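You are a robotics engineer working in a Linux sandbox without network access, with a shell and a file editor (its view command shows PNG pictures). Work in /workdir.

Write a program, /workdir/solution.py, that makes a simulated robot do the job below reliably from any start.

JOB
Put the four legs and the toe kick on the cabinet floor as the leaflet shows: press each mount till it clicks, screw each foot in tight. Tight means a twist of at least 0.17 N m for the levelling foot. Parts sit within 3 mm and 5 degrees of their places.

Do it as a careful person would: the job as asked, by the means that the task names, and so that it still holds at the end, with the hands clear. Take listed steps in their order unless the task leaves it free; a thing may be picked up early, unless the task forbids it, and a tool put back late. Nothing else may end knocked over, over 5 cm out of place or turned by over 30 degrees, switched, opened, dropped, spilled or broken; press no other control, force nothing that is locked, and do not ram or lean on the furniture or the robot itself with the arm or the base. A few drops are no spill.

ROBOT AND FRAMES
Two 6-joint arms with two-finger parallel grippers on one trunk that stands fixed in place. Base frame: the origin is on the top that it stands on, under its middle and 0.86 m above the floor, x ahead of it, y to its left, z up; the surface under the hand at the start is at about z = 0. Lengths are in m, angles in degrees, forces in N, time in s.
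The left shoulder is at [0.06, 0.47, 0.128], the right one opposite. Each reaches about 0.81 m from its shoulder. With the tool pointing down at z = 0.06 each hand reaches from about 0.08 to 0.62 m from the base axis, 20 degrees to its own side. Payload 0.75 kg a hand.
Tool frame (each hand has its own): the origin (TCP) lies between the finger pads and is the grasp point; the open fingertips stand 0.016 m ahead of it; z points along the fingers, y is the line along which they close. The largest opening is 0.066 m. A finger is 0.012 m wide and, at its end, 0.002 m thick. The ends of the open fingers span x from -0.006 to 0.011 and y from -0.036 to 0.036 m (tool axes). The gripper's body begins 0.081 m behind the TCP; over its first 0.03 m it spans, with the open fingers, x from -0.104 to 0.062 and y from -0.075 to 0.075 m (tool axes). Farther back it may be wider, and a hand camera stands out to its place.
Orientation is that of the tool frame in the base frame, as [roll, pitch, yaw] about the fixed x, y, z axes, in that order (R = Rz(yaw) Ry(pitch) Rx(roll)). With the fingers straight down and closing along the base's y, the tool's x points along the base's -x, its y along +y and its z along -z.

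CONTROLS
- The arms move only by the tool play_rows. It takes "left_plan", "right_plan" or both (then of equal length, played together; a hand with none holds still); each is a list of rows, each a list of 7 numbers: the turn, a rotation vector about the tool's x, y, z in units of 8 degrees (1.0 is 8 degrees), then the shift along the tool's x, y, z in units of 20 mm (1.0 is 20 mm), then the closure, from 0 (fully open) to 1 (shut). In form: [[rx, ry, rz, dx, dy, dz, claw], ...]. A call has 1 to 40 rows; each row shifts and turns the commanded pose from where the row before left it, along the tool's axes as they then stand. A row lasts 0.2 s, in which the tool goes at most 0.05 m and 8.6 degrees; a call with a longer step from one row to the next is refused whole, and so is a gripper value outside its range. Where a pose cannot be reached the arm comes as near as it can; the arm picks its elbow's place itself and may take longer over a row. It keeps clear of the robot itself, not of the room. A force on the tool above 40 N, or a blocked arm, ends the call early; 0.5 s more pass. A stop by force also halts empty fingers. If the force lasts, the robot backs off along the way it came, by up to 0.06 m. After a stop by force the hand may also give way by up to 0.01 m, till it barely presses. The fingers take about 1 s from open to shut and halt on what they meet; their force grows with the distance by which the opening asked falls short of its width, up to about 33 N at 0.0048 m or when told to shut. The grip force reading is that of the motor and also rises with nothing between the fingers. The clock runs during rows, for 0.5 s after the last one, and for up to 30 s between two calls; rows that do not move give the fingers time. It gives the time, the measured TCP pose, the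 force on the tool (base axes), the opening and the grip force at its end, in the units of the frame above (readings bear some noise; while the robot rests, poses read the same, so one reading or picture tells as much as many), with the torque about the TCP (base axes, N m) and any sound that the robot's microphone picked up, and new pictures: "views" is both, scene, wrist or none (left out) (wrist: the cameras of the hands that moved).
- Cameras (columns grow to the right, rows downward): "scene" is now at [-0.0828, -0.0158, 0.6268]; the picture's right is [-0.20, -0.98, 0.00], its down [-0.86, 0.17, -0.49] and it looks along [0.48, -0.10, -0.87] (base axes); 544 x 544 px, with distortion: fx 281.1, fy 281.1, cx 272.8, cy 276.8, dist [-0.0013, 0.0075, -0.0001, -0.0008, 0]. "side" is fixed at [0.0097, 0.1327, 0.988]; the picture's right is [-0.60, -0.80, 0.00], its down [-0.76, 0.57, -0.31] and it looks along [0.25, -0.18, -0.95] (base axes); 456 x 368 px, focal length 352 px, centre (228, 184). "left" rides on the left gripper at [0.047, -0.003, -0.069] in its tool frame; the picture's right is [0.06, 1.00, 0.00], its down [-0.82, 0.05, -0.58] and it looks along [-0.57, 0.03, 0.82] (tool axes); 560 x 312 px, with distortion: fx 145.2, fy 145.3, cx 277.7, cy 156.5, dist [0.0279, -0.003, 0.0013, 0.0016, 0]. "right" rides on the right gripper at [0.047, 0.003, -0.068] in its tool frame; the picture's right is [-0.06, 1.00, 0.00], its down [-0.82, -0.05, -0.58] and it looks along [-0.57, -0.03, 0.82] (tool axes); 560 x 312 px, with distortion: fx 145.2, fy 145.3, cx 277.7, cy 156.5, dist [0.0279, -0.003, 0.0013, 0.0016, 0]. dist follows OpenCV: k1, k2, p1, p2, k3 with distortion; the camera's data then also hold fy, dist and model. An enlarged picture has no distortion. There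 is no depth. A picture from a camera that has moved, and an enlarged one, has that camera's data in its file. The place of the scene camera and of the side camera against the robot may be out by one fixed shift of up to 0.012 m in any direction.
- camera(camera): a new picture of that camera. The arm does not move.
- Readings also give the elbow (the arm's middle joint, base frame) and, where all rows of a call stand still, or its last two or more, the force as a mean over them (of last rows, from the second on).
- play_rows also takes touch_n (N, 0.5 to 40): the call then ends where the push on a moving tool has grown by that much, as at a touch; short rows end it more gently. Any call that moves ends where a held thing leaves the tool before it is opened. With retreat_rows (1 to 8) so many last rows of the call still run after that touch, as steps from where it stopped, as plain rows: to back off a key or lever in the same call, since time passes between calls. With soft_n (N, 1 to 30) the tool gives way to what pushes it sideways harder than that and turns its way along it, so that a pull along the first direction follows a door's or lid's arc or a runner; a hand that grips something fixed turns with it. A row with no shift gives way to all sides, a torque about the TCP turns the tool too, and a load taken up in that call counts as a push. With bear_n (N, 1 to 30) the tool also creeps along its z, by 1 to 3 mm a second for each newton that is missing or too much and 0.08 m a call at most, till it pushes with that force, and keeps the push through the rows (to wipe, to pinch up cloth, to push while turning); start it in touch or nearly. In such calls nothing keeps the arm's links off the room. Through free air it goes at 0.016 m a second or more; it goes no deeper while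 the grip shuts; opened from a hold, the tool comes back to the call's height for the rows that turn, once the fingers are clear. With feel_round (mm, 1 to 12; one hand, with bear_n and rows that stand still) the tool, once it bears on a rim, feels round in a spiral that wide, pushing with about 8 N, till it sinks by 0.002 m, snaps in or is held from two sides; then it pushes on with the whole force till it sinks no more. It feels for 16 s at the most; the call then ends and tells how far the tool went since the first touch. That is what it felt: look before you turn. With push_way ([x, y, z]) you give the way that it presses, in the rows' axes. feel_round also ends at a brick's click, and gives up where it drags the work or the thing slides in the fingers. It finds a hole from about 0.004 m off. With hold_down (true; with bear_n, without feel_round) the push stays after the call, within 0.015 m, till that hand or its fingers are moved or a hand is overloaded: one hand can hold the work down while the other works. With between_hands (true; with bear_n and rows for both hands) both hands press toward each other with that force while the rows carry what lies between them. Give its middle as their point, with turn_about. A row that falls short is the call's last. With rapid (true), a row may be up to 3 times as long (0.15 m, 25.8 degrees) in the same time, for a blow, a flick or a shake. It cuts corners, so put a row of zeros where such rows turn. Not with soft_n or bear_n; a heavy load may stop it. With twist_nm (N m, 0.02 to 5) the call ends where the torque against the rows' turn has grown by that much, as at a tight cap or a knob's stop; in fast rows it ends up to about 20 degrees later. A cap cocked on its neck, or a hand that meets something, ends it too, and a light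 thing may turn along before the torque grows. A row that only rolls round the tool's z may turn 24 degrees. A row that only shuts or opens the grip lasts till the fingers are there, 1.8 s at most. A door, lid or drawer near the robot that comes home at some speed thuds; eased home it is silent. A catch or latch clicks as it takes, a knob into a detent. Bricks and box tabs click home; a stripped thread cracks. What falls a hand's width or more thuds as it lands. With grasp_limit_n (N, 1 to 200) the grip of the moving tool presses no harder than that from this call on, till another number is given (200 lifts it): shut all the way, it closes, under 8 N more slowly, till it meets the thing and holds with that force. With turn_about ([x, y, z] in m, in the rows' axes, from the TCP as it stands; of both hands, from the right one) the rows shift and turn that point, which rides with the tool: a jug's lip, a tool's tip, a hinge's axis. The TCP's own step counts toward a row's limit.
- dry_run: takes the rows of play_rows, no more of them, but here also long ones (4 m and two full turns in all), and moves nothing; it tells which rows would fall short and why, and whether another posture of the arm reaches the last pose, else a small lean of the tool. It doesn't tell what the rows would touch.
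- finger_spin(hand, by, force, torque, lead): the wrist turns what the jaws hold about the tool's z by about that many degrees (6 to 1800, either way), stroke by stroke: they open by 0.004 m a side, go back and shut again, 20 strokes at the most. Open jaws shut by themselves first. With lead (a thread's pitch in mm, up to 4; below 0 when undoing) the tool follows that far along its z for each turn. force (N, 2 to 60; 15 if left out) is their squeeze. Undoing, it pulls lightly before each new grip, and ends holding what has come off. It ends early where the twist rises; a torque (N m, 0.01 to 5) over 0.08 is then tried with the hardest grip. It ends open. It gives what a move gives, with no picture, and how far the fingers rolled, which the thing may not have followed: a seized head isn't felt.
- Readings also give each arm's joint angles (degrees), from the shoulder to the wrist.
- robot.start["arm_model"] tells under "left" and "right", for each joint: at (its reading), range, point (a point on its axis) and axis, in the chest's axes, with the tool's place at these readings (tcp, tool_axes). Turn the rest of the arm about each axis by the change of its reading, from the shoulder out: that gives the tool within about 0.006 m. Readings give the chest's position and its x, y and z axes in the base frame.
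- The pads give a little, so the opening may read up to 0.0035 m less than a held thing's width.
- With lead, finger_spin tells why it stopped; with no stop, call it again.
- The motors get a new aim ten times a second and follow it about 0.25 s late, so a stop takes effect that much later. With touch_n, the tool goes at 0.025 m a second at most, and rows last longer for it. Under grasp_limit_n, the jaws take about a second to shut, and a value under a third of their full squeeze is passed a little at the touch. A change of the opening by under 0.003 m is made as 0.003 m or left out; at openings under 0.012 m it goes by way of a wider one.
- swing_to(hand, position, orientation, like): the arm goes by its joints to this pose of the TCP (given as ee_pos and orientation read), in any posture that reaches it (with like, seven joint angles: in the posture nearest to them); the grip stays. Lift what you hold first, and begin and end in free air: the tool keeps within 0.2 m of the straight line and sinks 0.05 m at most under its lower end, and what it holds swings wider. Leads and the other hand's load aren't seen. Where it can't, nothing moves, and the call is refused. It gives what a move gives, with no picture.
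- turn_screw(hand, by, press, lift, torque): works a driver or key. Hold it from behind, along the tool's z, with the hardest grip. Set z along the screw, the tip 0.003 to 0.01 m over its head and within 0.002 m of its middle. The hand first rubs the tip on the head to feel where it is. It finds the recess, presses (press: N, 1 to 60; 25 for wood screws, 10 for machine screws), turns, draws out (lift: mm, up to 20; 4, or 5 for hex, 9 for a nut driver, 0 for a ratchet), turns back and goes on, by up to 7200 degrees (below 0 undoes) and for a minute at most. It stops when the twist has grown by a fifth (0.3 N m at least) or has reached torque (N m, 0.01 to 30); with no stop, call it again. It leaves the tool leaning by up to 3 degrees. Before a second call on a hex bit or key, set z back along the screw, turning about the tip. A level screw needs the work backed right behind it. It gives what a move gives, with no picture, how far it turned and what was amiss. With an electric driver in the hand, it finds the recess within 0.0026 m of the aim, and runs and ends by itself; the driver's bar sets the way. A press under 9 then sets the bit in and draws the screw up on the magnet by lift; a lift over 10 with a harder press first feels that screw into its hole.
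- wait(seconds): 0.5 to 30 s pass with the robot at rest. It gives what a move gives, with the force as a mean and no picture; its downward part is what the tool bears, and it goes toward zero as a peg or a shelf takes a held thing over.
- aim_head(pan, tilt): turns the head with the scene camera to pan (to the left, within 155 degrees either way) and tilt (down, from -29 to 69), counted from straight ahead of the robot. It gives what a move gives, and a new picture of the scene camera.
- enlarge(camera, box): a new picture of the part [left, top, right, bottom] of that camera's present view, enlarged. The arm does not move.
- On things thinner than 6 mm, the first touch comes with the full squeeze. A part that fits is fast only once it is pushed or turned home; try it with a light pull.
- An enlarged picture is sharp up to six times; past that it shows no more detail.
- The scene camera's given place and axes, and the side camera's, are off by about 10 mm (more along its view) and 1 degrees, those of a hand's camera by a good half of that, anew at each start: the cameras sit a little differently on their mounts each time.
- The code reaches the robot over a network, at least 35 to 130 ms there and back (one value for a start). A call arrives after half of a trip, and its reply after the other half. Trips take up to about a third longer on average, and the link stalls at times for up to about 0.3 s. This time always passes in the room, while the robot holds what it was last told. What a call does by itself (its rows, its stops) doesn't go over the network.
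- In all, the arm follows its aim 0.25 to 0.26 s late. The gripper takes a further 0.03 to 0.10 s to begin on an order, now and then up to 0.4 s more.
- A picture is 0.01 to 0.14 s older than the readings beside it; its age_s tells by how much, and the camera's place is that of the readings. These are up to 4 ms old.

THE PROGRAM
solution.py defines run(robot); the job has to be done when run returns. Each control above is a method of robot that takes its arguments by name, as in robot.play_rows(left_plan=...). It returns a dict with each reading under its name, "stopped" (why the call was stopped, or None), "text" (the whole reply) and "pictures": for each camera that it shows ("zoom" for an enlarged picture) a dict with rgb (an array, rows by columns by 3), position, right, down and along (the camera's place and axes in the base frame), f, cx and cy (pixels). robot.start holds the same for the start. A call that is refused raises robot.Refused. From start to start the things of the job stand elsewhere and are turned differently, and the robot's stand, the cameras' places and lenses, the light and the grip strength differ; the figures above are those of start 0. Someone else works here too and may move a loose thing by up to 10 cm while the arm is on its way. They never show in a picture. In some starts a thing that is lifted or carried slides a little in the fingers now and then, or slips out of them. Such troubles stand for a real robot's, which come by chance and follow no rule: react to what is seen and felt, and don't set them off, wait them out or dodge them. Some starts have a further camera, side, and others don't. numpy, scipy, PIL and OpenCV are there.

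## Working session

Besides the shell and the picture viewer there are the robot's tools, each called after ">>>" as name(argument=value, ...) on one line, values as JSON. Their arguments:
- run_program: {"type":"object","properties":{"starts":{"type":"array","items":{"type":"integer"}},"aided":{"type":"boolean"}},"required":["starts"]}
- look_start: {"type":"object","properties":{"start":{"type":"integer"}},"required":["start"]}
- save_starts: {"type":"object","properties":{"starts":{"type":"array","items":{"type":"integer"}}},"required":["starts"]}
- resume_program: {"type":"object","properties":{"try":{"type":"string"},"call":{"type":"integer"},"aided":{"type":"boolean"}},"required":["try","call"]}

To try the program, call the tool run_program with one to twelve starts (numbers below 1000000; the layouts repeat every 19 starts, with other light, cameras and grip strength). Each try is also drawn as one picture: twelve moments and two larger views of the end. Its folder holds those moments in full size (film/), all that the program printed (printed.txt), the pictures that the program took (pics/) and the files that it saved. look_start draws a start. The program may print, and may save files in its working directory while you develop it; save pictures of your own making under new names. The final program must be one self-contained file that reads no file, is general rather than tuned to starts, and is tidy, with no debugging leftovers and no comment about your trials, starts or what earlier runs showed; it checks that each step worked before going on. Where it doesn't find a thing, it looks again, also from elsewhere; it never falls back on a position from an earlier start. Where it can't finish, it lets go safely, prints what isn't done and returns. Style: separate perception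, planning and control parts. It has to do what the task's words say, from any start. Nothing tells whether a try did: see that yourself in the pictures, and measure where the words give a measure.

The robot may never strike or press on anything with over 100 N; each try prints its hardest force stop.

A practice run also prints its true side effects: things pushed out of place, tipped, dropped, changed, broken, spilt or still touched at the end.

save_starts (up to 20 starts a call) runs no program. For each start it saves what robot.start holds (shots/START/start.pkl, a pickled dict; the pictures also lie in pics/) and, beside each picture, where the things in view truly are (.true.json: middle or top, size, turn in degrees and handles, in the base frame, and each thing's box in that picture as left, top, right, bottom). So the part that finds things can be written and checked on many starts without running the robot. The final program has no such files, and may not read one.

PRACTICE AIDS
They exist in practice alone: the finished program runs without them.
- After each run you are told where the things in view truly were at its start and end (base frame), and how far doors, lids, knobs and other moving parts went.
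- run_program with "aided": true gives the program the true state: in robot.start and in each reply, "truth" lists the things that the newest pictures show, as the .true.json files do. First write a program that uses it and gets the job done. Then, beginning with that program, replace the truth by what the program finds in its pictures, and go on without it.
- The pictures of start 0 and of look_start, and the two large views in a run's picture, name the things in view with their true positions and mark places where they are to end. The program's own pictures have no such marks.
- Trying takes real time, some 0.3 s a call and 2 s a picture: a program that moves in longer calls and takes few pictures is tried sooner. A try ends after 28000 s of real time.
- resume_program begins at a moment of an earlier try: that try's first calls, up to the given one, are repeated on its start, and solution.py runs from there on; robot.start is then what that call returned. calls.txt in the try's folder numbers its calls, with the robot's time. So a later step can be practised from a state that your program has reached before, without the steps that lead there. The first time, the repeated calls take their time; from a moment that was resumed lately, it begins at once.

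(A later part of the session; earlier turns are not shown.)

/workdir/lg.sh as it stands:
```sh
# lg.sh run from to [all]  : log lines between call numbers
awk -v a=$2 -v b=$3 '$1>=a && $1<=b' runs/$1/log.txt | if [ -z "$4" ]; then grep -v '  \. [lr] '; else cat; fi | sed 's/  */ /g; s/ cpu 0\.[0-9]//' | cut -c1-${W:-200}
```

>>> run_program(starts=[75,94,110,58,104,63,51,55,61,48,41,50], aided=true)

```text
start 75: the program ran to its end; ended at 1521 s after 1079 calls; force stops 0; side effects: none; picture: runs/042_start75/film.png
truly, at the start (base frame, m): cabinet floor panel middle [0.338, 0.07, 0.023], turned -89.0 degrees; leg tube middle [0.347, 0.297, 0.054], turned 174.0 degrees; leg tube middle [0.361, -0.127, 0.054], turned -89.0 degrees; leg tube middle [0.398, 0.337, 0.054], turned 86.0 degrees; leg tube middle [0.385, -0.178, 0.054], turned 123.0 degrees; toe kick middle [0.51, 0.073, 0.054], turned -89.0 degrees; leg mount middle [0.247, 0.266, 0.035], turned -89.0 degrees; levelling foot middle [0.463, 0.269, 0.032], turned -89.0 degrees; leg mount middle [0.184, -0.118, 0.025], turned 50.0 degrees; levelling foot middle [0.538, -0.114, 0.03], turned 101.0 degrees; leg mount middle [0.267, 0.349, 0.036], turned -97.0 degrees; levelling foot middle [0.511, 0.357, 0.033], turned -81.0 degrees; leg mount middle [0.308, -0.188, 0.035], turned -89.0 degrees; levelling foot middle [0.524, -0.185, 0.032], turned -89.0 degrees; plinth legs kit board middle [0.382, 0.071, 0.018], turned -89.0 degrees; plinth legs leaflet middle [0.683, 0.038, 0.133], turned -89.0 degrees
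truly, at the end (base frame, m): cabinet floor panel middle [0.328, 0.054, 0.023], turned -85.0 degrees; leg tube middle [0.364, 0.158, 0.078], turned -78.0 degrees; leg tube middle [0.381, -0.042, 0.078], turned -79.0 degrees; leg tube middle [0.239, 0.146, 0.078], turned -129.0 degrees; leg tube middle [0.257, -0.053, 0.078], turned 17.0 degrees; toe kick middle [0.387, 0.059, 0.072], turned -85.0 degrees; leg mount middle [0.239, 0.146, 0.041], turned -114.0 degrees; levelling foot middle [0.364, 0.158, 0.114], turned 27.0 degrees; leg mount middle [0.381, -0.042, 0.041], turned -176.0 degrees; levelling foot middle [0.381, -0.042, 0.114], turned 117.0 degrees; leg mount middle [0.364, 0.157, 0.041], turned -114.0 degrees; levelling foot middle [0.239, 0.146, 0.114], turned 68.0 degrees; leg mount middle [0.257, -0.053, 0.041], turned -95.0 degrees; levelling foot middle [0.257, -0.053, 0.114], turned 177.0 degrees; bored cabinet door middle [0.375, 0.65, 0.01], turned -90.0 degrees
Trouble: the left arm did not get where it should.
mount: done
tube: done
toe kick: done
foot: done

start 94: the program ran to its end; ended at 1381 s after 1024 calls; force stops 0; side effects: none; picture: runs/042_start94/film.png
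truly, at the start (base frame, m): cabinet floor panel middle [0.338, 0.07, 0.023], turned -89.0 degrees; leg tube middle [0.348, 0.297, 0.054], turned 174.0 degrees; leg tube middle [0.361, -0.127, 0.054], turned -89.0 degrees; leg tube middle [0.398, 0.337, 0.054], turned 86.0 degrees; leg tube middle [0.385, -0.178, 0.054], turned 123.0 degrees; toe kick middle [0.51, 0.073, 0.054], turned -89.0 degrees; leg mount middle [0.247, 0.265, 0.035], turned -89.0 degrees; levelling foot middle [0.463, 0.269, 0.032], turned -89.0 degrees; leg mount middle [0.183, -0.118, 0.025], turned 50.0 degrees; levelling foot middle [0.538, -0.114, 0.03], turned 101.0 degrees; leg mount middle [0.267, 0.349, 0.036], turned -97.0 degrees; levelling foot middle [0.512, 0.357, 0.033], turned -81.0 degrees; leg mount middle [0.308, -0.189, 0.035], turned -89.0 degrees; levelling foot middle [0.524, -0.185, 0.032], turned -89.0 degrees; plinth legs kit board middle [0.382, 0.071, 0.018], turned -89.0 degrees; cup hinge middle [0.62, 0.435, 0.022], turned -95.0 degrees
truly, at the end (base frame, m): cabinet floor panel middle [0.327, 0.055, 0.023], turned -84.0 degrees; leg tube middle [0.361, 0.159, 0.078], turned -12.0 degrees; leg tube middle [0.382, -0.039, 0.078], turned -114.0 degrees; leg tube middle [0.237, 0.147, 0.078], turned 25.0 degrees; leg tube middle [0.258, -0.052, 0.078], turned -52.0 degrees; toe kick middle [0.386, 0.062, 0.072], turned -84.0 degrees; leg mount middle [0.237, 0.147, 0.041], turned -110.0 degrees; levelling foot middle [0.361, 0.159, 0.114], turned 79.0 degrees; leg mount middle [0.382, -0.039, 0.041], turned -95.0 degrees; levelling foot middle [0.382, -0.039, 0.114], turned 89.0 degrees; leg mount middle [0.361, 0.16, 0.041], turned -115.0 degrees; levelling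 foot middle [0.237, 0.147, 0.114], turned -156.0 degrees; leg mount middle [0.257, -0.052, 0.041], turned -72.0 degrees; levelling foot middle [0.258, -0.052, 0.114], turned 103.0 degrees; bored cabinet door middle [0.375, 0.65, 0.01], turned -90.0 degrees
Trouble: the tube is not in the fingers.
mount: done
tube: done
toe kick: done
foot: done

start 110: the program ran to its end; ended at 1184 s after 914 calls; force stops 0; side effects: none; picture: runs/042_start110/film.png
truly, at the start (base frame, m): cabinet floor panel middle [0.291, -0.04, 0.023], turned -90.0 degrees; leg tube middle [0.287, 0.152, 0.054], turned 133.0 degrees; leg tube middle [0.486, -0.239, 0.054], turned -74.0 degrees; leg tube middle [0.365, 0.218, 0.054], turned -90.0 degrees; leg tube middle [0.318, -0.313, 0.054], turned -117.0 degrees; toe kick middle [0.462, -0.04, 0.054], turned -90.0 degrees; leg mount middle [0.146, 0.192, 0.02], turned -155.0 degrees; levelling foot middle [0.419, 0.157, 0.032], turned -90.0 degrees; leg mount middle [0.18, -0.281, 0.034], turned -178.0 degrees; levelling foot middle [0.419, -0.237, 0.032], turned -90.0 degrees; leg mount middle [0.276, 0.295, 0.02], turned -69.0 degrees; levelling foot middle [0.519, 0.215, 0.023], turned 145.0 degrees; leg mount middle [0.257, -0.298, 0.035], turned -90.0 degrees; levelling foot middle [0.491, -0.324, 0.033], turned -30.0 degrees; plinth legs kit board middle [0.335, -0.04, 0.018], turned -90.0 degrees; plinth legs leaflet middle [0.635, -0.04, 0.133], turned -90.0 degrees
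truly, at the end (base frame, m): cabinet floor panel middle [0.287, -0.041, 0.023], turned -91.0 degrees; leg tube middle [0.333, 0.058, 0.078], turned 111.0 degrees; leg tube middle [0.33, -0.142, 0.078], turned -9.0 degrees; leg tube middle [0.208, 0.06, 0.078], turned -127.0 degrees; leg tube middle [0.206, -0.14, 0.078], turned 35.0 degrees; toe kick middle [0.347, -0.043, 0.072], turned -91.0 degrees; leg mount middle [0.209, 0.06, 0.041], turned -156.0 degrees; levelling foot middle [0.208, 0.059, 0.115], turned -119.0 degrees; leg mount middle [0.205, -0.14, 0.041], turned -174.0 degrees; levelling foot middle [0.33, -0.142, 0.114], turned -23.0 degrees; leg mount middle [0.334, 0.058, 0.041], turned -61.0 degrees; levelling foot middle [0.333, 0.058, 0.114], turned -150.0 degrees; leg mount middle [0.33, -0.142, 0.041], turned -89.0 degrees; levelling foot middle [0.206, -0.14, 0.114], turned 112.0 degrees; bored cabinet door middle [0.325, 0.55, 0.01], turned -90.0 degrees; cup hinge middle [0.567, 0.408, 0.022], turned -92.0 degrees
mount: done
tube: done
toe kick: done
foot: done

start 58: the program ran to its end; ended at 1177 s after 940 calls; force stops 0; side effects: none; picture: runs/042_start58/film.png
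truly, at the start (base frame, m): cabinet floor panel middle [0.238, -0.03, 0.023], turned -180.0 degrees; leg tube middle [0.356, 0.156, 0.054], turned -106.0 degrees; leg tube middle [0.504, -0.267, 0.054], turned -150.0 degrees; leg tube middle [0.351, 0.232, 0.054], turned 145.0 degrees; leg tube middle [0.365, -0.298, 0.054], turned -90.0 degrees; toe kick middle [0.462, -0.04, 0.054], turned -90.0 degrees; leg mount middle [0.181, 0.202, 0.034], turned -2.0 degrees; levelling foot middle [0.419, 0.157, 0.032], turned -90.0 degrees; leg mount middle [0.148, -0.267, 0.02], turned -155.0 degrees; levelling foot middle [0.419, -0.237, 0.032], turned -90.0 degrees; leg mount middle [0.257, 0.218, 0.035], turned -90.0 degrees; levelling foot middle [0.473, 0.218, 0.032], turned -90.0 degrees; leg mount middle [0.257, -0.298, 0.035], turned -90.0 degrees; levelling foot middle [0.435, -0.314, 0.031], turned -96.0 degrees; plinth legs kit board middle [0.335, -0.04, 0.018], turned -90.0 degrees; plinth legs leaflet middle [0.635, -0.04, 0.133], turned -90.0 degrees
truly, at the end (base frame, m): cabinet floor panel middle [0.28, -0.029, 0.023], turned -179.0 degrees; leg tube middle [0.378, 0.054, 0.078], turned -54.0 degrees; leg tube middle [0.381, -0.071, 0.078], turned 133.0 degrees; leg tube middle [0.178, 0.049, 0.078], turned 78.0 degrees; leg tube middle [0.181, -0.076, 0.078], turned 51.0 degrees; toe kick middle [0.281, -0.088, 0.072], turned -179.0 degrees; leg mount middle [0.378, 0.054, 0.04], turned 3.0 degrees; levelling foot middle [0.178, 0.049, 0.114], turned -149.0 degrees; leg mount middle [0.181, -0.076, 0.04], turned 175.0 degrees; levelling foot middle [0.181, -0.075, 0.115], turned 84.0 degrees; leg mount middle [0.178, 0.049, 0.04], turned -114.0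 degrees; levelling foot middle [0.378, 0.054, 0.114], turned -63.0 degrees; leg mount middle [0.381, -0.071, 0.04], turned -77.0 degrees; levelling foot middle [0.381, -0.071, 0.114], turned 81.0 degrees; bored cabinet door middle [0.325, 0.55, 0.01], turned -90.0 degrees; cup hinge middle [0.567, 0.408, 0.022], turned -92.0 degrees
mount: done
tube: done
toe kick: done
foot: done

start 104: the program ran to its end; ended at 1645 s after 1246 calls; force stops 0; side effects: none; picture: runs/042_start104/film.png
truly, at the start (base frame, m): cabinet floor panel middle [0.216, 0.028, 0.023], turned 178.0 degrees; leg tube middle [0.441, 0.111, 0.054], turned 173.0 degrees; leg tube middle [0.515, -0.135, 0.054], turned -48.0 degrees; leg tube middle [0.584, 0.24, 0.042], turned -68.0 degrees; leg tube middle [0.412, 0.035, 0.054], turned 12.0 degrees; toe kick middle [0.512, 0.06, 0.054], turned -90.0 degrees; leg mount middle [0.26, 0.206, 0.034], turned 71.0 degrees; levelling foot middle [0.436, 0.248, 0.031], turned -107.0 degrees; leg mount middle [0.218, -0.19, 0.034], turned -54.0 degrees; levelling foot middle [0.424, -0.112, 0.03], turned 31.0 degrees; leg mount middle [0.351, 0.335, 0.034], turned -119.0 degrees; levelling foot middle [0.499, 0.386, 0.017], turned 138.0 degrees; leg mount middle [0.406, -0.207, 0.034], turned -80.0 degrees; levelling foot middle [0.523, -0.198, 0.032], turned -90.0 degrees; plinth legs kit board middle [0.385, 0.06, 0.018], turned -90.0 degrees; plinth legs leaflet middle [0.685, 0.06, 0.133], turned -90.0 degrees
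truly, at the end (base frame, m): cabinet floor panel middle [0.316, 0.111, 0.023], turned 180.0 degrees; leg tube middle [0.416, 0.191, 0.078], turned 34.0 degrees; leg tube middle [0.415, 0.066, 0.078], turned -84.0 degrees; leg tube middle [0.216, 0.191, 0.078], turned 19.0 degrees; leg tube middle [0.215, 0.066, 0.078], turned -63.0 degrees; toe kick middle [0.315, 0.052, 0.072], turned -180.0 degrees; leg mount middle [0.416, 0.191, 0.04], turned 65.0 degrees; levelling foot middle [0.416, 0.191, 0.114], turned 7.0 degrees; leg mount middle [0.415, 0.066, 0.04], turned -59.0 degrees; levelling foot middle [0.215, 0.065, 0.114], turned 36.0 degrees; leg mount middle [0.215, 0.066, 0.04], turned -154.0 degrees; levelling foot middle [0.216, 0.191, 0.114], turned 52.0 degrees; leg mount middle [0.216, 0.191, 0.04], turned -105.0 degrees; levelling foot middle [0.415, 0.066, 0.114], turned -166.0 degrees; bored cabinet door middle [0.375, 0.65, 0.01], turned -90.0 degrees
Trouble: the tube is not in the fingers.
Trouble: the tube is not in its seat.
Trouble: the tube is not in its seat.
Trouble: the tube is not in its seat.
Trouble: the tube is in a seat already.
mount: done
tube: done
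toe kick: done
foot: done

start 63: the program ran to its end; ended at 1320 s after 971 calls; force stops 0; side effects: none; picture: runs/042_start63/film.png
truly, at the start (base frame, m): cabinet floor panel middle [0.279, 0.008, 0.023], turned -92.0 degrees; leg tube middle [0.323, 0.184, 0.054], turned 103.0 degrees; leg tube middle [0.281, -0.172, 0.054], turned -8.0 degrees; leg tube middle [0.388, 0.249, 0.054], turned 139.0 degrees; leg tube middle [0.345, -0.253, 0.054], turned -92.0 degrees; toe kick middle [0.45, 0.002, 0.054], turned -92.0 degrees; leg mount middle [0.224, 0.205, 0.034], turned 82.0 degrees; levelling foot middle [0.457, 0.221, 0.031], turned -14.0 degrees; leg mount middle [0.155, -0.253, 0.034], turned -100.0 degrees; levelling foot middle [0.401, -0.193, 0.032], turned -92.0 degrees; leg mount middle [0.271, 0.291, 0.036], turned -19.0 degrees; levelling foot middle [0.452, 0.338, 0.017], turned -4.0 degrees; leg mount middle [0.28, -0.257, 0.034], turned 50.0 degrees; levelling foot middle [0.506, -0.282, 0.017], turned 16.0 degrees; plinth legs kit board middle [0.323, 0.006, 0.018], turned -92.0 degrees; plinth legs leaflet middle [0.624, 0.01, 0.133], turned -90.0 degrees
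truly, at the end (base frame, m): cabinet floor panel middle [0.279, 0.008, 0.023], turned -92.0 degrees; leg tube middle [0.328, 0.107, 0.078], turned -52.0 degrees; leg tube middle [0.321, -0.093, 0.078], turned -108.0 degrees; leg tube middle [0.203, 0.11, 0.079], turned 95.0 degrees; leg tube middle [0.196, -0.089, 0.078], turned 110.0 degrees; toe kick middle [0.339, 0.006, 0.072], turned -92.0 degrees; leg mount middle [0.203, 0.111, 0.041], turned 70.0 degrees; levelling foot middle [0.328, 0.107, 0.114], turned 152.0 degrees; leg mount middle [0.196, -0.088, 0.041], turned -107.0 degrees; levelling foot middle [0.321, -0.093, 0.114], turned -166.0 degrees; leg mount middle [0.328, 0.107, 0.041], turned -37.0 degrees; levelling foot middle [0.196, -0.089, 0.114], turned -27.0 degrees; leg mount middle [0.321, -0.093, 0.041], turned 62.0 degrees; levelling foot middle [0.203, 0.109, 0.115], turned 89.0 degrees; bored cabinet door middle [0.325, 0.6, 0.01], turned -90.0 degrees; cup hinge middle [0.567, 0.458, 0.022], turned -92.0 degrees
mount: done
tube: done
toe kick: done
foot: done

start 51: the program ran to its end; ended at 1331 s after 1025 calls; force stops 0; side effects: none; picture: runs/042_start51/film.png
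truly, at the start (base frame, m): cabinet floor panel middle [0.291, 0.01, 0.023], turned -90.0 degrees; leg tube middle [0.361, 0.198, 0.054], turned -88.0 degrees; leg tube middle [0.357, -0.193, 0.054], turned -73.0 degrees; leg tube middle [0.4, 0.273, 0.054], turned -108.0 degrees; leg tube middle [0.119, -0.254, 0.015], turned 95.0 degrees; toe kick middle [0.458, 0.019, 0.054], turned 89.0 degrees; leg mount middle [0.183, 0.327, 0.025], turned 138.0 degrees; levelling foot middle [0.419, 0.207, 0.032], turned -90.0 degrees; leg mount middle [0.236, -0.208, 0.035], turned 58.0 degrees; levelling foot middle [0.419, -0.187, 0.032], turned -90.0 degrees; leg mount middle [0.284, 0.292, 0.036], turned 99.0 degrees; levelling foot middle [0.494, 0.213, 0.03], turned -75.0 degrees; leg mount middle [0.362, -0.26, 0.034], turned -79.0 degrees; levelling foot middle [0.441, -0.271, 0.031], turned 19.0 degrees; plinth legs kit board middle [0.335, 0.01, 0.018], turned -90.0 degrees; plinth legs leaflet middle [0.635, 0.01, 0.133], turned -90.0 degrees
truly, at the end (base frame, m): cabinet floor panel middle [0.292, 0.009, 0.023], turned -90.0 degrees; leg tube middle [0.337, 0.109, 0.078], turned 82.0 degrees; leg tube middle [0.212, -0.091, 0.078], turned 90.0 degrees; leg tube middle [0.212, 0.109, 0.078], turned -88.0 degrees; leg tube middle [0.336, -0.091, 0.078], turned -4.0 degrees; toe kick middle [0.351, 0.01, 0.072], turned -90.0 degrees; leg mount middle [0.337, 0.109, 0.041], turned 88.0 degrees; levelling foot middle [0.337, 0.109, 0.114], turned 64.0 degrees; leg mount middle [0.212, -0.091, 0.041], turned 59.0 degrees; levelling foot middle [0.212, -0.091, 0.114], turned 67.0 degrees; leg mount middle [0.212, 0.109, 0.041], turned 52.0 degrees; levelling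 foot middle [0.212, 0.109, 0.114], turned -42.0 degrees; leg mount middle [0.337, -0.091, 0.041], turned -83.0 degrees; levelling foot middle [0.336, -0.091, 0.114], turned -150.0 degrees; bored cabinet door middle [0.325, 0.6, 0.01], turned -90.0 degrees; cup hinge middle [0.567, 0.458, 0.022], turned -92.0 degrees
Trouble: the tube is not in its seat.
mount: done
tube: done
toe kick: done
foot: done

start 55: the program ran to its end; ended at 1403 s after 1052 calls; force stops 0; side effects: none; picture: runs/042_start55/film.png
truly, at the start (base frame, m): cabinet floor panel middle [0.341, -0.09, 0.023], turned -90.0 degrees; leg tube middle [0.349, 0.096, 0.054], turned 56.0 degrees; leg tube middle [0.396, -0.291, 0.054], turned 105.0 degrees; leg tube middle [0.529, 0.117, 0.054], turned 114.0 degrees; leg tube middle [0.415, -0.348, 0.054], turned -90.0 degrees; toe kick middle [0.512, -0.09, 0.054], turned -90.0 degrees; leg mount middle [0.253, 0.107, 0.035], turned -90.0 degrees; levelling foot middle [0.469, 0.107, 0.032], turned -90.0 degrees; leg mount middle [0.2, -0.296, 0.027], turned 44.0 degrees; levelling foot middle [0.469, -0.287, 0.032], turned -90.0 degrees; leg mount middle [0.321, 0.193, 0.036], turned -173.0 degrees; levelling foot middle [0.48, 0.19, 0.03], turned -84.0 degrees; leg mount middle [0.32, -0.319, 0.034], turned 67.0 degrees; levelling foot middle [0.552, -0.354, 0.031], turned 128.0 degrees; plinth legs kit board middle [0.385, -0.09, 0.018], turned -90.0 degrees; plinth legs leaflet middle [0.671, -0.075, 0.133], turned -90.0 degrees
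truly, at the end (base frame, m): cabinet floor panel middle [0.318, -0.054, 0.023], turned -90.0 degrees; leg tube middle [0.238, 0.047, 0.078], turned 146.0 degrees; leg tube middle [0.362, -0.154, 0.078], turned -126.0 degrees; leg tube middle [0.363, 0.046, 0.078], turned 67.0 degrees; leg tube middle [0.237, -0.153, 0.078], turned 136.0 degrees; toe kick middle [0.377, -0.055, 0.072], turned -91.0 degrees; leg mount middle [0.238, 0.047, 0.04], turned -107.0 degrees; levelling foot middle [0.238, 0.047, 0.114], turned -62.0 degrees; leg mount middle [0.362, -0.154, 0.04], turned -26.0 degrees; levelling foot middle [0.362, -0.154, 0.114], turned 14.0 degrees; leg mount middle [0.363, 0.046, 0.04], turned 171.0 degrees; levelling foot middle [0.363, 0.046, 0.114], turned -135.0 degrees; leg mount middle [0.237, -0.153, 0.04], turned 61.0 degrees; levelling foot middle [0.237, -0.153, 0.114], turned -8.0 degrees; bored cabinet door middle [0.375, 0.5, 0.01], turned -90.0 degrees
mount: done
tube: done
toe kick: done
foot: done

start 61: the program ran to its end; ended at 1217 s after 912 calls; force stops 0; side effects: none; picture: runs/042_start61/film.png
truly, at the start (base frame, m): cabinet floor panel middle [0.291, 0.01, 0.023], turned -90.0 degrees; leg tube middle [0.318, 0.242, 0.054], turned -175.0 degrees; leg tube middle [0.33, -0.207, 0.054], turned -113.0 degrees; leg tube middle [0.268, 0.183, 0.054], turned 70.0 degrees; leg tube middle [0.386, -0.255, 0.054], turned 100.0 degrees; toe kick middle [0.462, 0.01, 0.054], turned -90.0 degrees; leg mount middle [0.15, 0.216, 0.02], turned 49.0 degrees; levelling foot middle [0.419, 0.207, 0.032], turned -90.0 degrees; leg mount middle [0.167, -0.253, 0.034], turned 148.0 degrees; levelling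 foot middle [0.419, -0.187, 0.032], turned -90.0 degrees; leg mount middle [0.257, 0.268, 0.035], turned -90.0 degrees; levelling foot middle [0.465, 0.33, 0.017], turned 128.0 degrees; leg mount middle [0.257, -0.248, 0.035], turned -90.0 degrees; levelling foot middle [0.473, -0.248, 0.032], turned -90.0 degrees; plinth legs kit board middle [0.335, 0.01, 0.018], turned -90.0 degrees; plinth legs leaflet middle [0.633, -0.013, 0.133], turned -91.0 degrees
truly, at the end (base frame, m): cabinet floor panel middle [0.292, 0.011, 0.023], turned -90.0 degrees; leg tube middle [0.212, 0.111, 0.078], turned -69.0 degrees; leg tube middle [0.337, -0.089, 0.078], turned -26.0 degrees; leg tube middle [0.337, 0.111, 0.078], turned 106.0 degrees; leg tube middle [0.212, -0.089, 0.078], turned 132.0 degrees; toe kick middle [0.352, 0.01, 0.072], turned -90.0 degrees; leg mount middle [0.212, 0.111, 0.041], turned 39.0 degrees; levelling foot middle [0.212, 0.111, 0.114], turned 21.0 degrees; leg mount middle [0.212, -0.089, 0.041], turned 158.0 degrees; levelling foot middle [0.212, -0.089, 0.114], turned -63.0 degrees; leg mount middle [0.337, 0.111, 0.041], turned -102.0 degrees; levelling foot middle [0.337, 0.111, 0.114], turned 50.0 degrees; leg mount middle [0.337, -0.089, 0.041], turned -100.0 degrees; levelling foot middle [0.337, -0.089, 0.114], turned 71.0 degrees; bored cabinet door middle [0.325, 0.6, 0.01], turned -90.0 degrees; cup hinge middle [0.567, 0.458, 0.022], turned -92.0 degrees
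mount: done
tube: done
toe kick: done
foot: done

start 48: the program ran to its end; ended at 1206 s after 650 calls; force stops 0; side effects: none; picture: runs/042_start48/film.png
truly, at the start (base frame, m): cabinet floor panel middle [0.273, 0.06, 0.023], turned 90.0 degrees; leg tube middle [0.453, 0.009, 0.054], turned 107.0 degrees; leg tube middle [0.381, -0.137, 0.054], turned 99.0 degrees; leg tube middle [0.431, 0.09, 0.054], turned 158.0 degrees; leg tube middle [0.219, -0.21, 0.054], turned -136.0 degrees; toe kick middle [0.512, 0.06, 0.054], turned -90.0 degrees; leg mount middle [0.19, 0.241, 0.02], turned 97.0 degrees; levelling foot middle [0.469, 0.257, 0.032], turned -90.0 degrees; leg mount middle [0.173, -0.118, 0.026], turned 118.0 degrees; levelling foot middle [0.469, -0.137, 0.032], turned -90.0 degrees; leg mount middle [0.322, 0.343, 0.036], turned 126.0 degrees; levelling foot middle [0.569, 0.312, 0.023], turned -115.0 degrees; leg mount middle [0.307, -0.198, 0.035], turned -90.0 degrees; levelling foot middle [0.523, -0.198, 0.032], turned -90.0 degrees; plinth legs kit board middle [0.385, 0.06, 0.018], turned -90.0 degrees; plinth legs leaflet middle [0.678, 0.052, 0.133], turned -91.0 degrees
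truly, at the end (base frame, m): cabinet floor panel middle [0.272, 0.06, 0.023], turned 91.0 degrees; leg tube middle [0.226, 0.159, 0.078], turned 82.0 degrees; leg tube middle [0.352, -0.039, 0.078], turned 109.0 degrees; leg tube middle [0.351, 0.161, 0.078], turned 162.0 degrees; leg tube middle [0.227, -0.041, 0.078], turned -119.0 degrees; toe kick middle [0.56, 0.062, 0.061], turned -91.0 degrees; leg mount middle [0.351, 0.161, 0.041], turned 141.0 degrees; levelling foot middle [0.469, 0.257, 0.032], turned -90.0 degrees; leg mount middle [0.353, -0.039, 0.041], turned -155.0 degrees; levelling foot middle [0.469, -0.137, 0.032], turned -90.0 degrees; leg mount middle [0.226, 0.159, 0.041], turned 91.0 degrees; levelling foot middle [0.569, 0.312, 0.022], turned -118.0 degrees; leg mount middle [0.228, -0.041, 0.041], turned -72.0 degrees; levelling foot middle [0.523, -0.198, 0.032], turned -90.0 degrees; bored cabinet door middle [0.375, 0.65, 0.01], turned -90.0 degrees
Trouble: the toe kick is not in the fingers.
Trouble: the toe kick is not where it seemed to be.
Trouble: the toe kick is not where it seemed to be.
Trouble: the toe kick is not where it seemed to be.
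Trouble: the toe kick is not where it seemed to be.
Trouble: the toe kick is not where it seemed to be.
Trouble: the toe kick is not where it seemed to be.
Trouble: the toe kick is not where it seemed to be.
Trouble: the toe kick is not where it seemed to be.
Trouble: a part cannot be found.
Trouble: a part cannot be found.
mount: done
tube: done
toe kick: 1 not fitted
foot: 4 not fitted

start 41: the program ran to its end; ended at 1303 s after 937 calls; force stops 0; side effects: none; picture: runs/042_start41/film.png
truly, at the start (base frame, m): cabinet floor panel middle [0.291, 0.06, 0.023], turned -90.0 degrees; leg tube middle [0.478, 0.264, 0.054], turned -90.0 degrees; leg tube middle [0.266, -0.121, 0.054], turned 114.0 degrees; leg tube middle [0.323, 0.334, 0.054], turned -80.0 degrees; leg tube middle [0.359, -0.179, 0.054], turned -54.0 degrees; toe kick middle [0.462, 0.06, 0.054], turned -90.0 degrees; leg mount middle [0.17, 0.29, 0.034], turned -55.0 degrees; levelling foot middle [0.419, 0.257, 0.032], turned -90.0 degrees; leg mount middle [0.147, -0.19, 0.02], turned -104.0 degrees; levelling foot middle [0.419, -0.137, 0.032], turned -90.0 degrees; leg mount middle [0.293, 0.251, 0.034], turned 1.0 degrees; levelling foot middle [0.473, 0.318, 0.032], turned -90.0 degrees; leg mount middle [0.257, -0.198, 0.035], turned -90.0 degrees; levelling foot middle [0.519, -0.195, 0.021], turned -155.0 degrees; plinth legs kit board middle [0.335, 0.06, 0.018], turned -90.0 degrees; plinth legs leaflet middle [0.627, 0.061, 0.133], turned -91.0 degrees
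truly, at the end (base frame, m): cabinet floor panel middle [0.292, 0.06, 0.023], turned -90.0 degrees; leg tube middle [0.338, 0.159, 0.078], turned -55.0 degrees; leg tube middle [0.337, -0.041, 0.078], turned -103.0 degrees; leg tube middle [0.213, 0.16, 0.078], turned 31.0 degrees; leg tube middle [0.212, -0.04, 0.078], turned 138.0 degrees; toe kick middle [0.352, 0.06, 0.072], turned -90.0 degrees; leg mount middle [0.338, 0.159, 0.041], turned -62.0 degrees; levelling foot middle [0.338, 0.159, 0.114], turned 22.0 degrees; leg mount middle [0.212, -0.04, 0.041], turned -133.0 degrees; levelling foot middle [0.212, -0.04, 0.114], turned 109.0 degrees; leg mount middle [0.213, 0.16, 0.041], turned -25.0 degrees; levelling foot middle [0.213, 0.16, 0.114], turned 26.0 degrees; leg mount middle [0.337, -0.041, 0.041], turned -93.0 degrees; levelling foot middle [0.337, -0.041, 0.114], turned -80.0 degrees; bored cabinet door middle [0.325, 0.65, 0.01], turned -90.0 degrees; cup hinge middle [0.57, 0.435, 0.022], turned -95.0 degrees
Trouble: the foot has moved.
Trouble: no grasp of the foot was found.
mount: done
tube: done
toe kick: done
foot: done

start 50: the program ran to its end; ended at 1188 s after 952 calls; force stops 0; side effects: none; picture: runs/042_start50/film.png
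truly, at the start (base frame, m): cabinet floor panel middle [0.287, 0.015, 0.023], turned -91.0 degrees; leg tube middle [0.485, 0.195, 0.054], turned 31.0 degrees; leg tube middle [0.233, -0.18, 0.054], turned 44.0 degrees; leg tube middle [0.35, 0.263, 0.054], turned -147.0 degrees; leg tube middle [0.497, -0.184, 0.054], turned 99.0 degrees; toe kick middle [0.458, 0.013, 0.054], turned -91.0 degrees; leg mount middle [0.146, 0.26, 0.02], turned -117.0 degrees; levelling foot middle [0.417, 0.21, 0.032], turned -91.0 degrees; leg mount middle [0.161, -0.236, 0.034], turned 94.0 degrees; levelling foot middle [0.413, -0.184, 0.032], turned -91.0 degrees; leg mount middle [0.279, 0.221, 0.034], turned -24.0 degrees; levelling foot middle [0.471, 0.271, 0.032], turned -91.0 degrees; leg mount middle [0.25, -0.243, 0.035], turned -91.0 degrees; levelling foot middle [0.512, -0.252, 0.022], turned -87.0 degrees; plinth legs kit board middle [0.331, 0.014, 0.018], turned -91.0 degrees; plinth legs leaflet middle [0.633, 0.04, 0.133], turned -90.0 degrees
truly, at the end (base frame, m): cabinet floor panel middle [0.288, 0.014, 0.023], turned -91.0 degrees; leg tube middle [0.334, 0.114, 0.078], turned 145.0 degrees; leg tube middle [0.206, -0.085, 0.078], turned -153.0 degrees; leg tube middle [0.209, 0.115, 0.078], turned 21.0 degrees; leg tube middle [0.331, -0.086, 0.078], turned 29.0 degrees; toe kick middle [0.348, 0.014, 0.072], turned -91.0 degrees; leg mount middle [0.334, 0.114, 0.041], turned -93.0 degrees; levelling foot middle [0.209, 0.115, 0.114], turned 77.0 degrees; leg mount middle [0.206, -0.085, 0.041], turned 77.0 degrees; levelling foot middle [0.206, -0.085, 0.114], turned 90.0 degrees; leg mount middle [0.209, 0.115, 0.041], turned -52.0 degrees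; levelling foot middle [0.334, 0.114, 0.114], turned -35.0 degrees; leg mount middle [0.331, -0.086, 0.041], turned -101.0 degrees; levelling foot middle [0.331, -0.086, 0.114], turned 131.0 degrees; bored cabinet door middle [0.325, 0.6, 0.01], turned -90.0 degrees; cup hinge middle [0.567, 0.458, 0.022], turned -92.0 degrees
Trouble: the foot is not in its seat.
mount: done
tube: done
toe kick: done
foot: done
```

```bash
cd /workdir; grep -n "TROUBLE\|toe kick" runs/042_start48/log.txt | sed -n 1,70p | cut -c1-200
```

```text
6:  11    8.6       toe kick@[521.  48.  54.]/1° q 0.95 TRUE [512.  60.  54.] tilt 0 yaw -90.0 err [ 23.7 -12.1   0.1]
384: 257  375.0       toe kick@[521.  48.  54.]/1° q 0.96 TRUE [512.  60.  54.] tilt 0 yaw -90.0 err [ 23.6 -12.2   0.1]
668: 442  587.5 take_stock toe kick 
680: 452  592.8       toe kick@[521.  48.  54.]/1° q 0.99 TRUE [512.  60.  54.] tilt 0 yaw -90.0 err [ 23.6 -12.2   0.1]
685: 452  592.8 == STEP toe kick home 8 placed 8
686: 452  592.8 pick [toe kick@[521.  48.  54.]/1°] [toe kick0] 
687: 452  592.8     plan pick Move(6.8 left [557.   53.5  90.2]/29°/-90 34 [toe kick@[521.  48.  54.]/1° toe kick@[-13.  37.  34.]/149°]) cpu 1.9
690: 455  613.0     LOC at_loose toe kick share 0.85/297 at [521.8  47.4  53.1] tilt 0.5 d [ 0.7 -0.2 -0.5] 0.5° cpu 0.2 TRUE [512.  60.  54.] tilt 0 yaw -90.0 err [ 24.3 -12.4  -0.7]
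691: 455  613.0     plan pick Move(6.1 left [558.4  53.3  89. ]/30°/-89 34 [toe kick@[522.  47.  53.]/0° toe kick@[-13.  37.  34.]/149°]) cpu 2.0
694: 458  617.0     LOC at_loose toe kick share 0.75/243 at [521.8  47.4  53. ] tilt 0.6 d [ 0.1 -0.  -0.1] 0.6° cpu 0.5 TRUE [512.  60.  54.] tilt 0 yaw -90.0 err [ 24.3 -12.5  -0.9]
705: 465  626.2   work_loose left toe kick@[520.  48.  52.]/0° 
709: 467  629.5   !! TROUBLE the toe kick is not in the fingers
715: 469  632.6 take_stock toe kick 
730: 479  639.5       toe kick@[589.  94.  45.]/44° q 0.48 TRUE [560.  62.  61.] tilt 75 yaw -91.0 err [18.7 28.1 -6.1]
732: 479  639.5 == STEP toe kick home 8 placed 8
733: 479  639.5 pick [toe kick@[589.  94.  45.]/44°] [toe kick0] 
735: 479  639.5   !! TROUBLE the toe kick is not where it seemed to be
737: 479  639.5 take_stock toe kick 
752: 488  671.8       toe kick@[611.  -2.  31.]/44° q 0.45 TRUE [560.  62.  61.] tilt 75 yaw -91.0 err [ 41.  -62.9 -20.2]
753: 488  671.8 == STEP toe kick home 8 placed 8
754: 488  671.8 pick [toe kick@[611.  -2.  31.]/44°] [toe kick0] 
756: 488  671.8   !! TROUBLE the toe kick is not where it seemed to be
758: 488  671.8 take_stock toe kick 
773: 497  704.0       toe kick@[616. 100.  25.]/43° q 0.47 TRUE [560.  62.  61.] tilt 75 yaw -91.0 err [ 45.9  37.9 -26.2]
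774: 497  704.0 == STEP toe kick home 8 placed 8
775: 497  704.0 pick [toe kick@[616. 100.  25.]/43°] [toe kick0] 
777: 497  704.0   !! TROUBLE the toe kick is not where it seemed to be
779: 497  704.0 take_stock toe kick 
794: 506  736.2       toe kick@[613.  99.  28.]/44° q 0.37 TRUE [560.  62.  61.] tilt 75 yaw -91.0 err [ 42.8  37.7 -23.1]
795: 506  736.2 == STEP toe kick home 8 placed 8
796: 506  736.2 pick [toe kick@[613.  99.  28.]/44°] [toe kick0] 
798: 506  736.2   !! TROUBLE the toe kick is not where it seemed to be
800: 506  736.2 take_stock toe kick 
815: 515  766.6       toe kick@[618. 101.  23.]/43° q 0.32 TRUE [560.  62.  61.] tilt 75 yaw -91.0 err [ 47.8  38.7 -27.9]
816: 515  766.6 == STEP toe kick home 8 placed 8
817: 515  766.6 pick [toe kick@[618. 101.  23.]/43°] [toe kick0] 
819: 515  766.6   !! TROUBLE the toe kick is not where it seemed to be
821: 515  766.6 take_stock toe kick 
836: 524  797.8       toe kick@[548.  47.  45.]/5° q 0.40 TRUE [560.  62.  61.] tilt 75 yaw -91.0 err [  2.9 -14.6 -17.1]
837: 524  797.8 == STEP toe kick home 8 placed 8
838: 524  797.8 pick [toe kick@[548.  47.  45.]/5°] [toe kick0] 
839: 524  797.8     plan pick Move(11.2 left [588.5  56.2  74.5]/49°/-81 34 [toe kick@[548.  47.  45.]/5° toe kick@[-20.  37.  28.]/129°]) cpu 1.5
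842: 527  831.5     LOC at_loose toe kick share 0.24/94 at [548.2  54.8  45. ] tilt 0.1 d [-0.3  7.8 -0.4] 0.1° cpu 0.9 TRUE [560.  62.  61.] tilt 75 yaw -91.0 err [  2.7  -7.  -16. ]
843: 527  831.5   !! TROUBLE the toe kick is not where it seemed to be
849: 529  835.7 take_stock toe kick 
865: 539  842.0       toe kick@[624. -29.  21.]/43° q 0.39 TRUE [560.  62.  61.] tilt 75 yaw -91.0 err [ 53.2 -89.2 -30.4]
866: 539  842.0 == STEP toe kick home 8 placed 8
867: 539  842.0 pick [toe kick@[624. -29.  21.]/43°] [toe kick0] 
869: 539  842.0   !! TROUBLE the toe kick is not where it seemed to be
871: 539  842.0 take_stock toe kick 
886: 548  869.1       toe kick@[625.   2.  19.]/43° q 0.38 TRUE [560.  62.  61.] tilt 75 yaw -91.0 err [ 54.5 -62.2 -32.2]
887: 548  869.1 == STEP toe kick home 8 placed 8
888: 548  869.1 pick [toe kick@[625.   2.  19.]/43°] [toe kick0] 
890: 548  869.1   !! TROUBLE the toe kick is not where it seemed to be
892: 548  869.1 take_stock toe kick 
916: 598 1015.6 == STEP toe kick home 8 placed 8
917: 598 1015.6 pick [] [toe kick0] 
918: 598 1015.6   !! TROUBLE a part cannot be found
920: 598 1015.6 take_stock toe kick 
945: 649 1172.3 == STEP toe kick home 8 placed 8
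946: 649 1172.3 pick [] [toe kick0] 
947: 649 1172.3   !! TROUBLE a part cannot be found
```

```bash
cd /workdir && W=165 sh lg.sh 042_start48 455 470 all | cut -c1-170; python - <<'EOF'
import cv2
im=cv2.imread('runs/042_start48/ov/0479_survey.jpg'); cv2.imwrite('view/a.png',im[:520,300:1300])
EOF
```

```text
 455 613.0 LOC from_head panel share 1.00/196 at [295.9 45.2 31.7] tilt 0.0 d [ 0.2 0. -0.3] 0.0° TRUE [272. 60. 23.] tilt 0 yaw 91.0 err [ 23.9 -14.8 -0.3]
 455 613.0 LOC at_loose toe kick share 0.85/297 at [521.8 47.4 53.1] tilt 0.5 d [ 0.7 -0.2 -0.5] 0.5° TRUE [512. 60. 54.] tilt 0 yaw -90.0 err [ 24.3 -12.4 -0.7]
 455 613.0 plan pick Move(6.1 left [558.4 53.3 89. ]/30°/-89 34 [toe kick@[522. 47. 53.]/0° toe kick@[-13. 37. 34.]/149°]) cpu 2.0
 456 617.0 . l 4 [556.5 70.3 119.6] 29.9° q6 -119 F [-10.3 6. -1.7] tz 0.03 gap 33.9 
 458 617.0 LOC from_head panel share 1.00/196 at [295.9 45.2 31.7] tilt 0.0 d [ 0.2 0. -0.3] 0.0° TRUE [272. 60. 23.] tilt 0 yaw 91.0 err [ 23.9 -14.8 -0.3]
 458 617.0 LOC at_loose toe kick share 0.75/243 at [521.8 47.4 53. ] tilt 0.6 d [ 0.1 -0. -0.1] 0.6° TRUE [512. 60. 54.] tilt 0 yaw -90.0 err [ 24.3 -12.5 -0.9]
 458 617.0 close_in left [558.4 53.3 88.9]/30°/-89 
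 458 617.0 approach [558.4 53.3 88.9]/30°/-89 [-0.0, 0.018, 0.03] 3 0.0025 
 459 619.1 . l 3 [559.6 65.1 113.8] 30.7° q6 -119 F [ 0.7 -1.1 2.9] tz 0.07 gap 33.9 
 460 620.3 . l 3 [558.5 61.3 94.9] 29.5° q6 -119 F [-7.6 5. 0.4] tz -0.05 gap 33.9 
 461 621.6 . l 3 [557.1 51.5 86. ] 29.8° q6 -120 F [-13.8 9. -2.3] tz -0.07 gap 33.9 
 462 622.6 . l 2 [558.2 50. 86.1] 30.3° q6 -120 F [12.3 -9.7 0.9] tz 0.05 gap 33.9 
 463 623.6 . l 2 [556.7 53.2 81.8] 29.8° q6 -120 F [ 14.3 -10. 0. ] tz 0.01 gap 33.9 
 464 624.8 . l 2 [557.4 53.4 86.4] 30.0° q6 -120 F [ 2.4 -1.9 -3.4] tz -0.11 gap 33.9 
 464 624.8 grip 0 
 465 626.2 . l 1 [557.6 53.7 86.9] 30.0° q6 -120 F [ 1.2 -0.5 -0.8] tz -0.05 gap 11.4 
 465 626.2 work_loose left toe kick@[520. 48. 52.]/0° 
 466 627.4 . l 3 [557.6 55.1 98.1] 29.5° q6 -121 F [-4. 1.4 -5.7] tz -0.09 gap 11.4 
 466 627.4 withdraw left [0.0, 0.0, 0.045] 
 467 629.5 . l 6 [557.6 55.1 148.7] 29.9° q6 -125 F [-8.1 4.7 -4.1] tz 0.04 gap 0.0 stopped in row 6 (left hand): the held thing left the tool; the commanded pose is
 467 629.5 !! TROUBLE the toe kick is not in the fingers
 467 629.5 back_off 
 467 629.5 relax 
 468 630.5 . l 2 [557.6 55. 148.8] 29.9° q6 -125 F [-7.6 4.8 -2.2] tz -0.01 gap 0.0 
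 468 630.5 withdraw left [-0.0, 0.025, 0.043] 
 469 632.6 . l 7 [558.2 78.1 188.7] 29.9° q6 -126 F [-0.9 0.6 -4.3] tz -0.03 gap 0.0 
 469 632.6 take_stock toe kick 
 470 638.4 . l 26 [250.7 408.9 274.5] 1.6° q6 2 F [ 2.4 -1.4 4.1] tz 0.01 gap 0.0 
```

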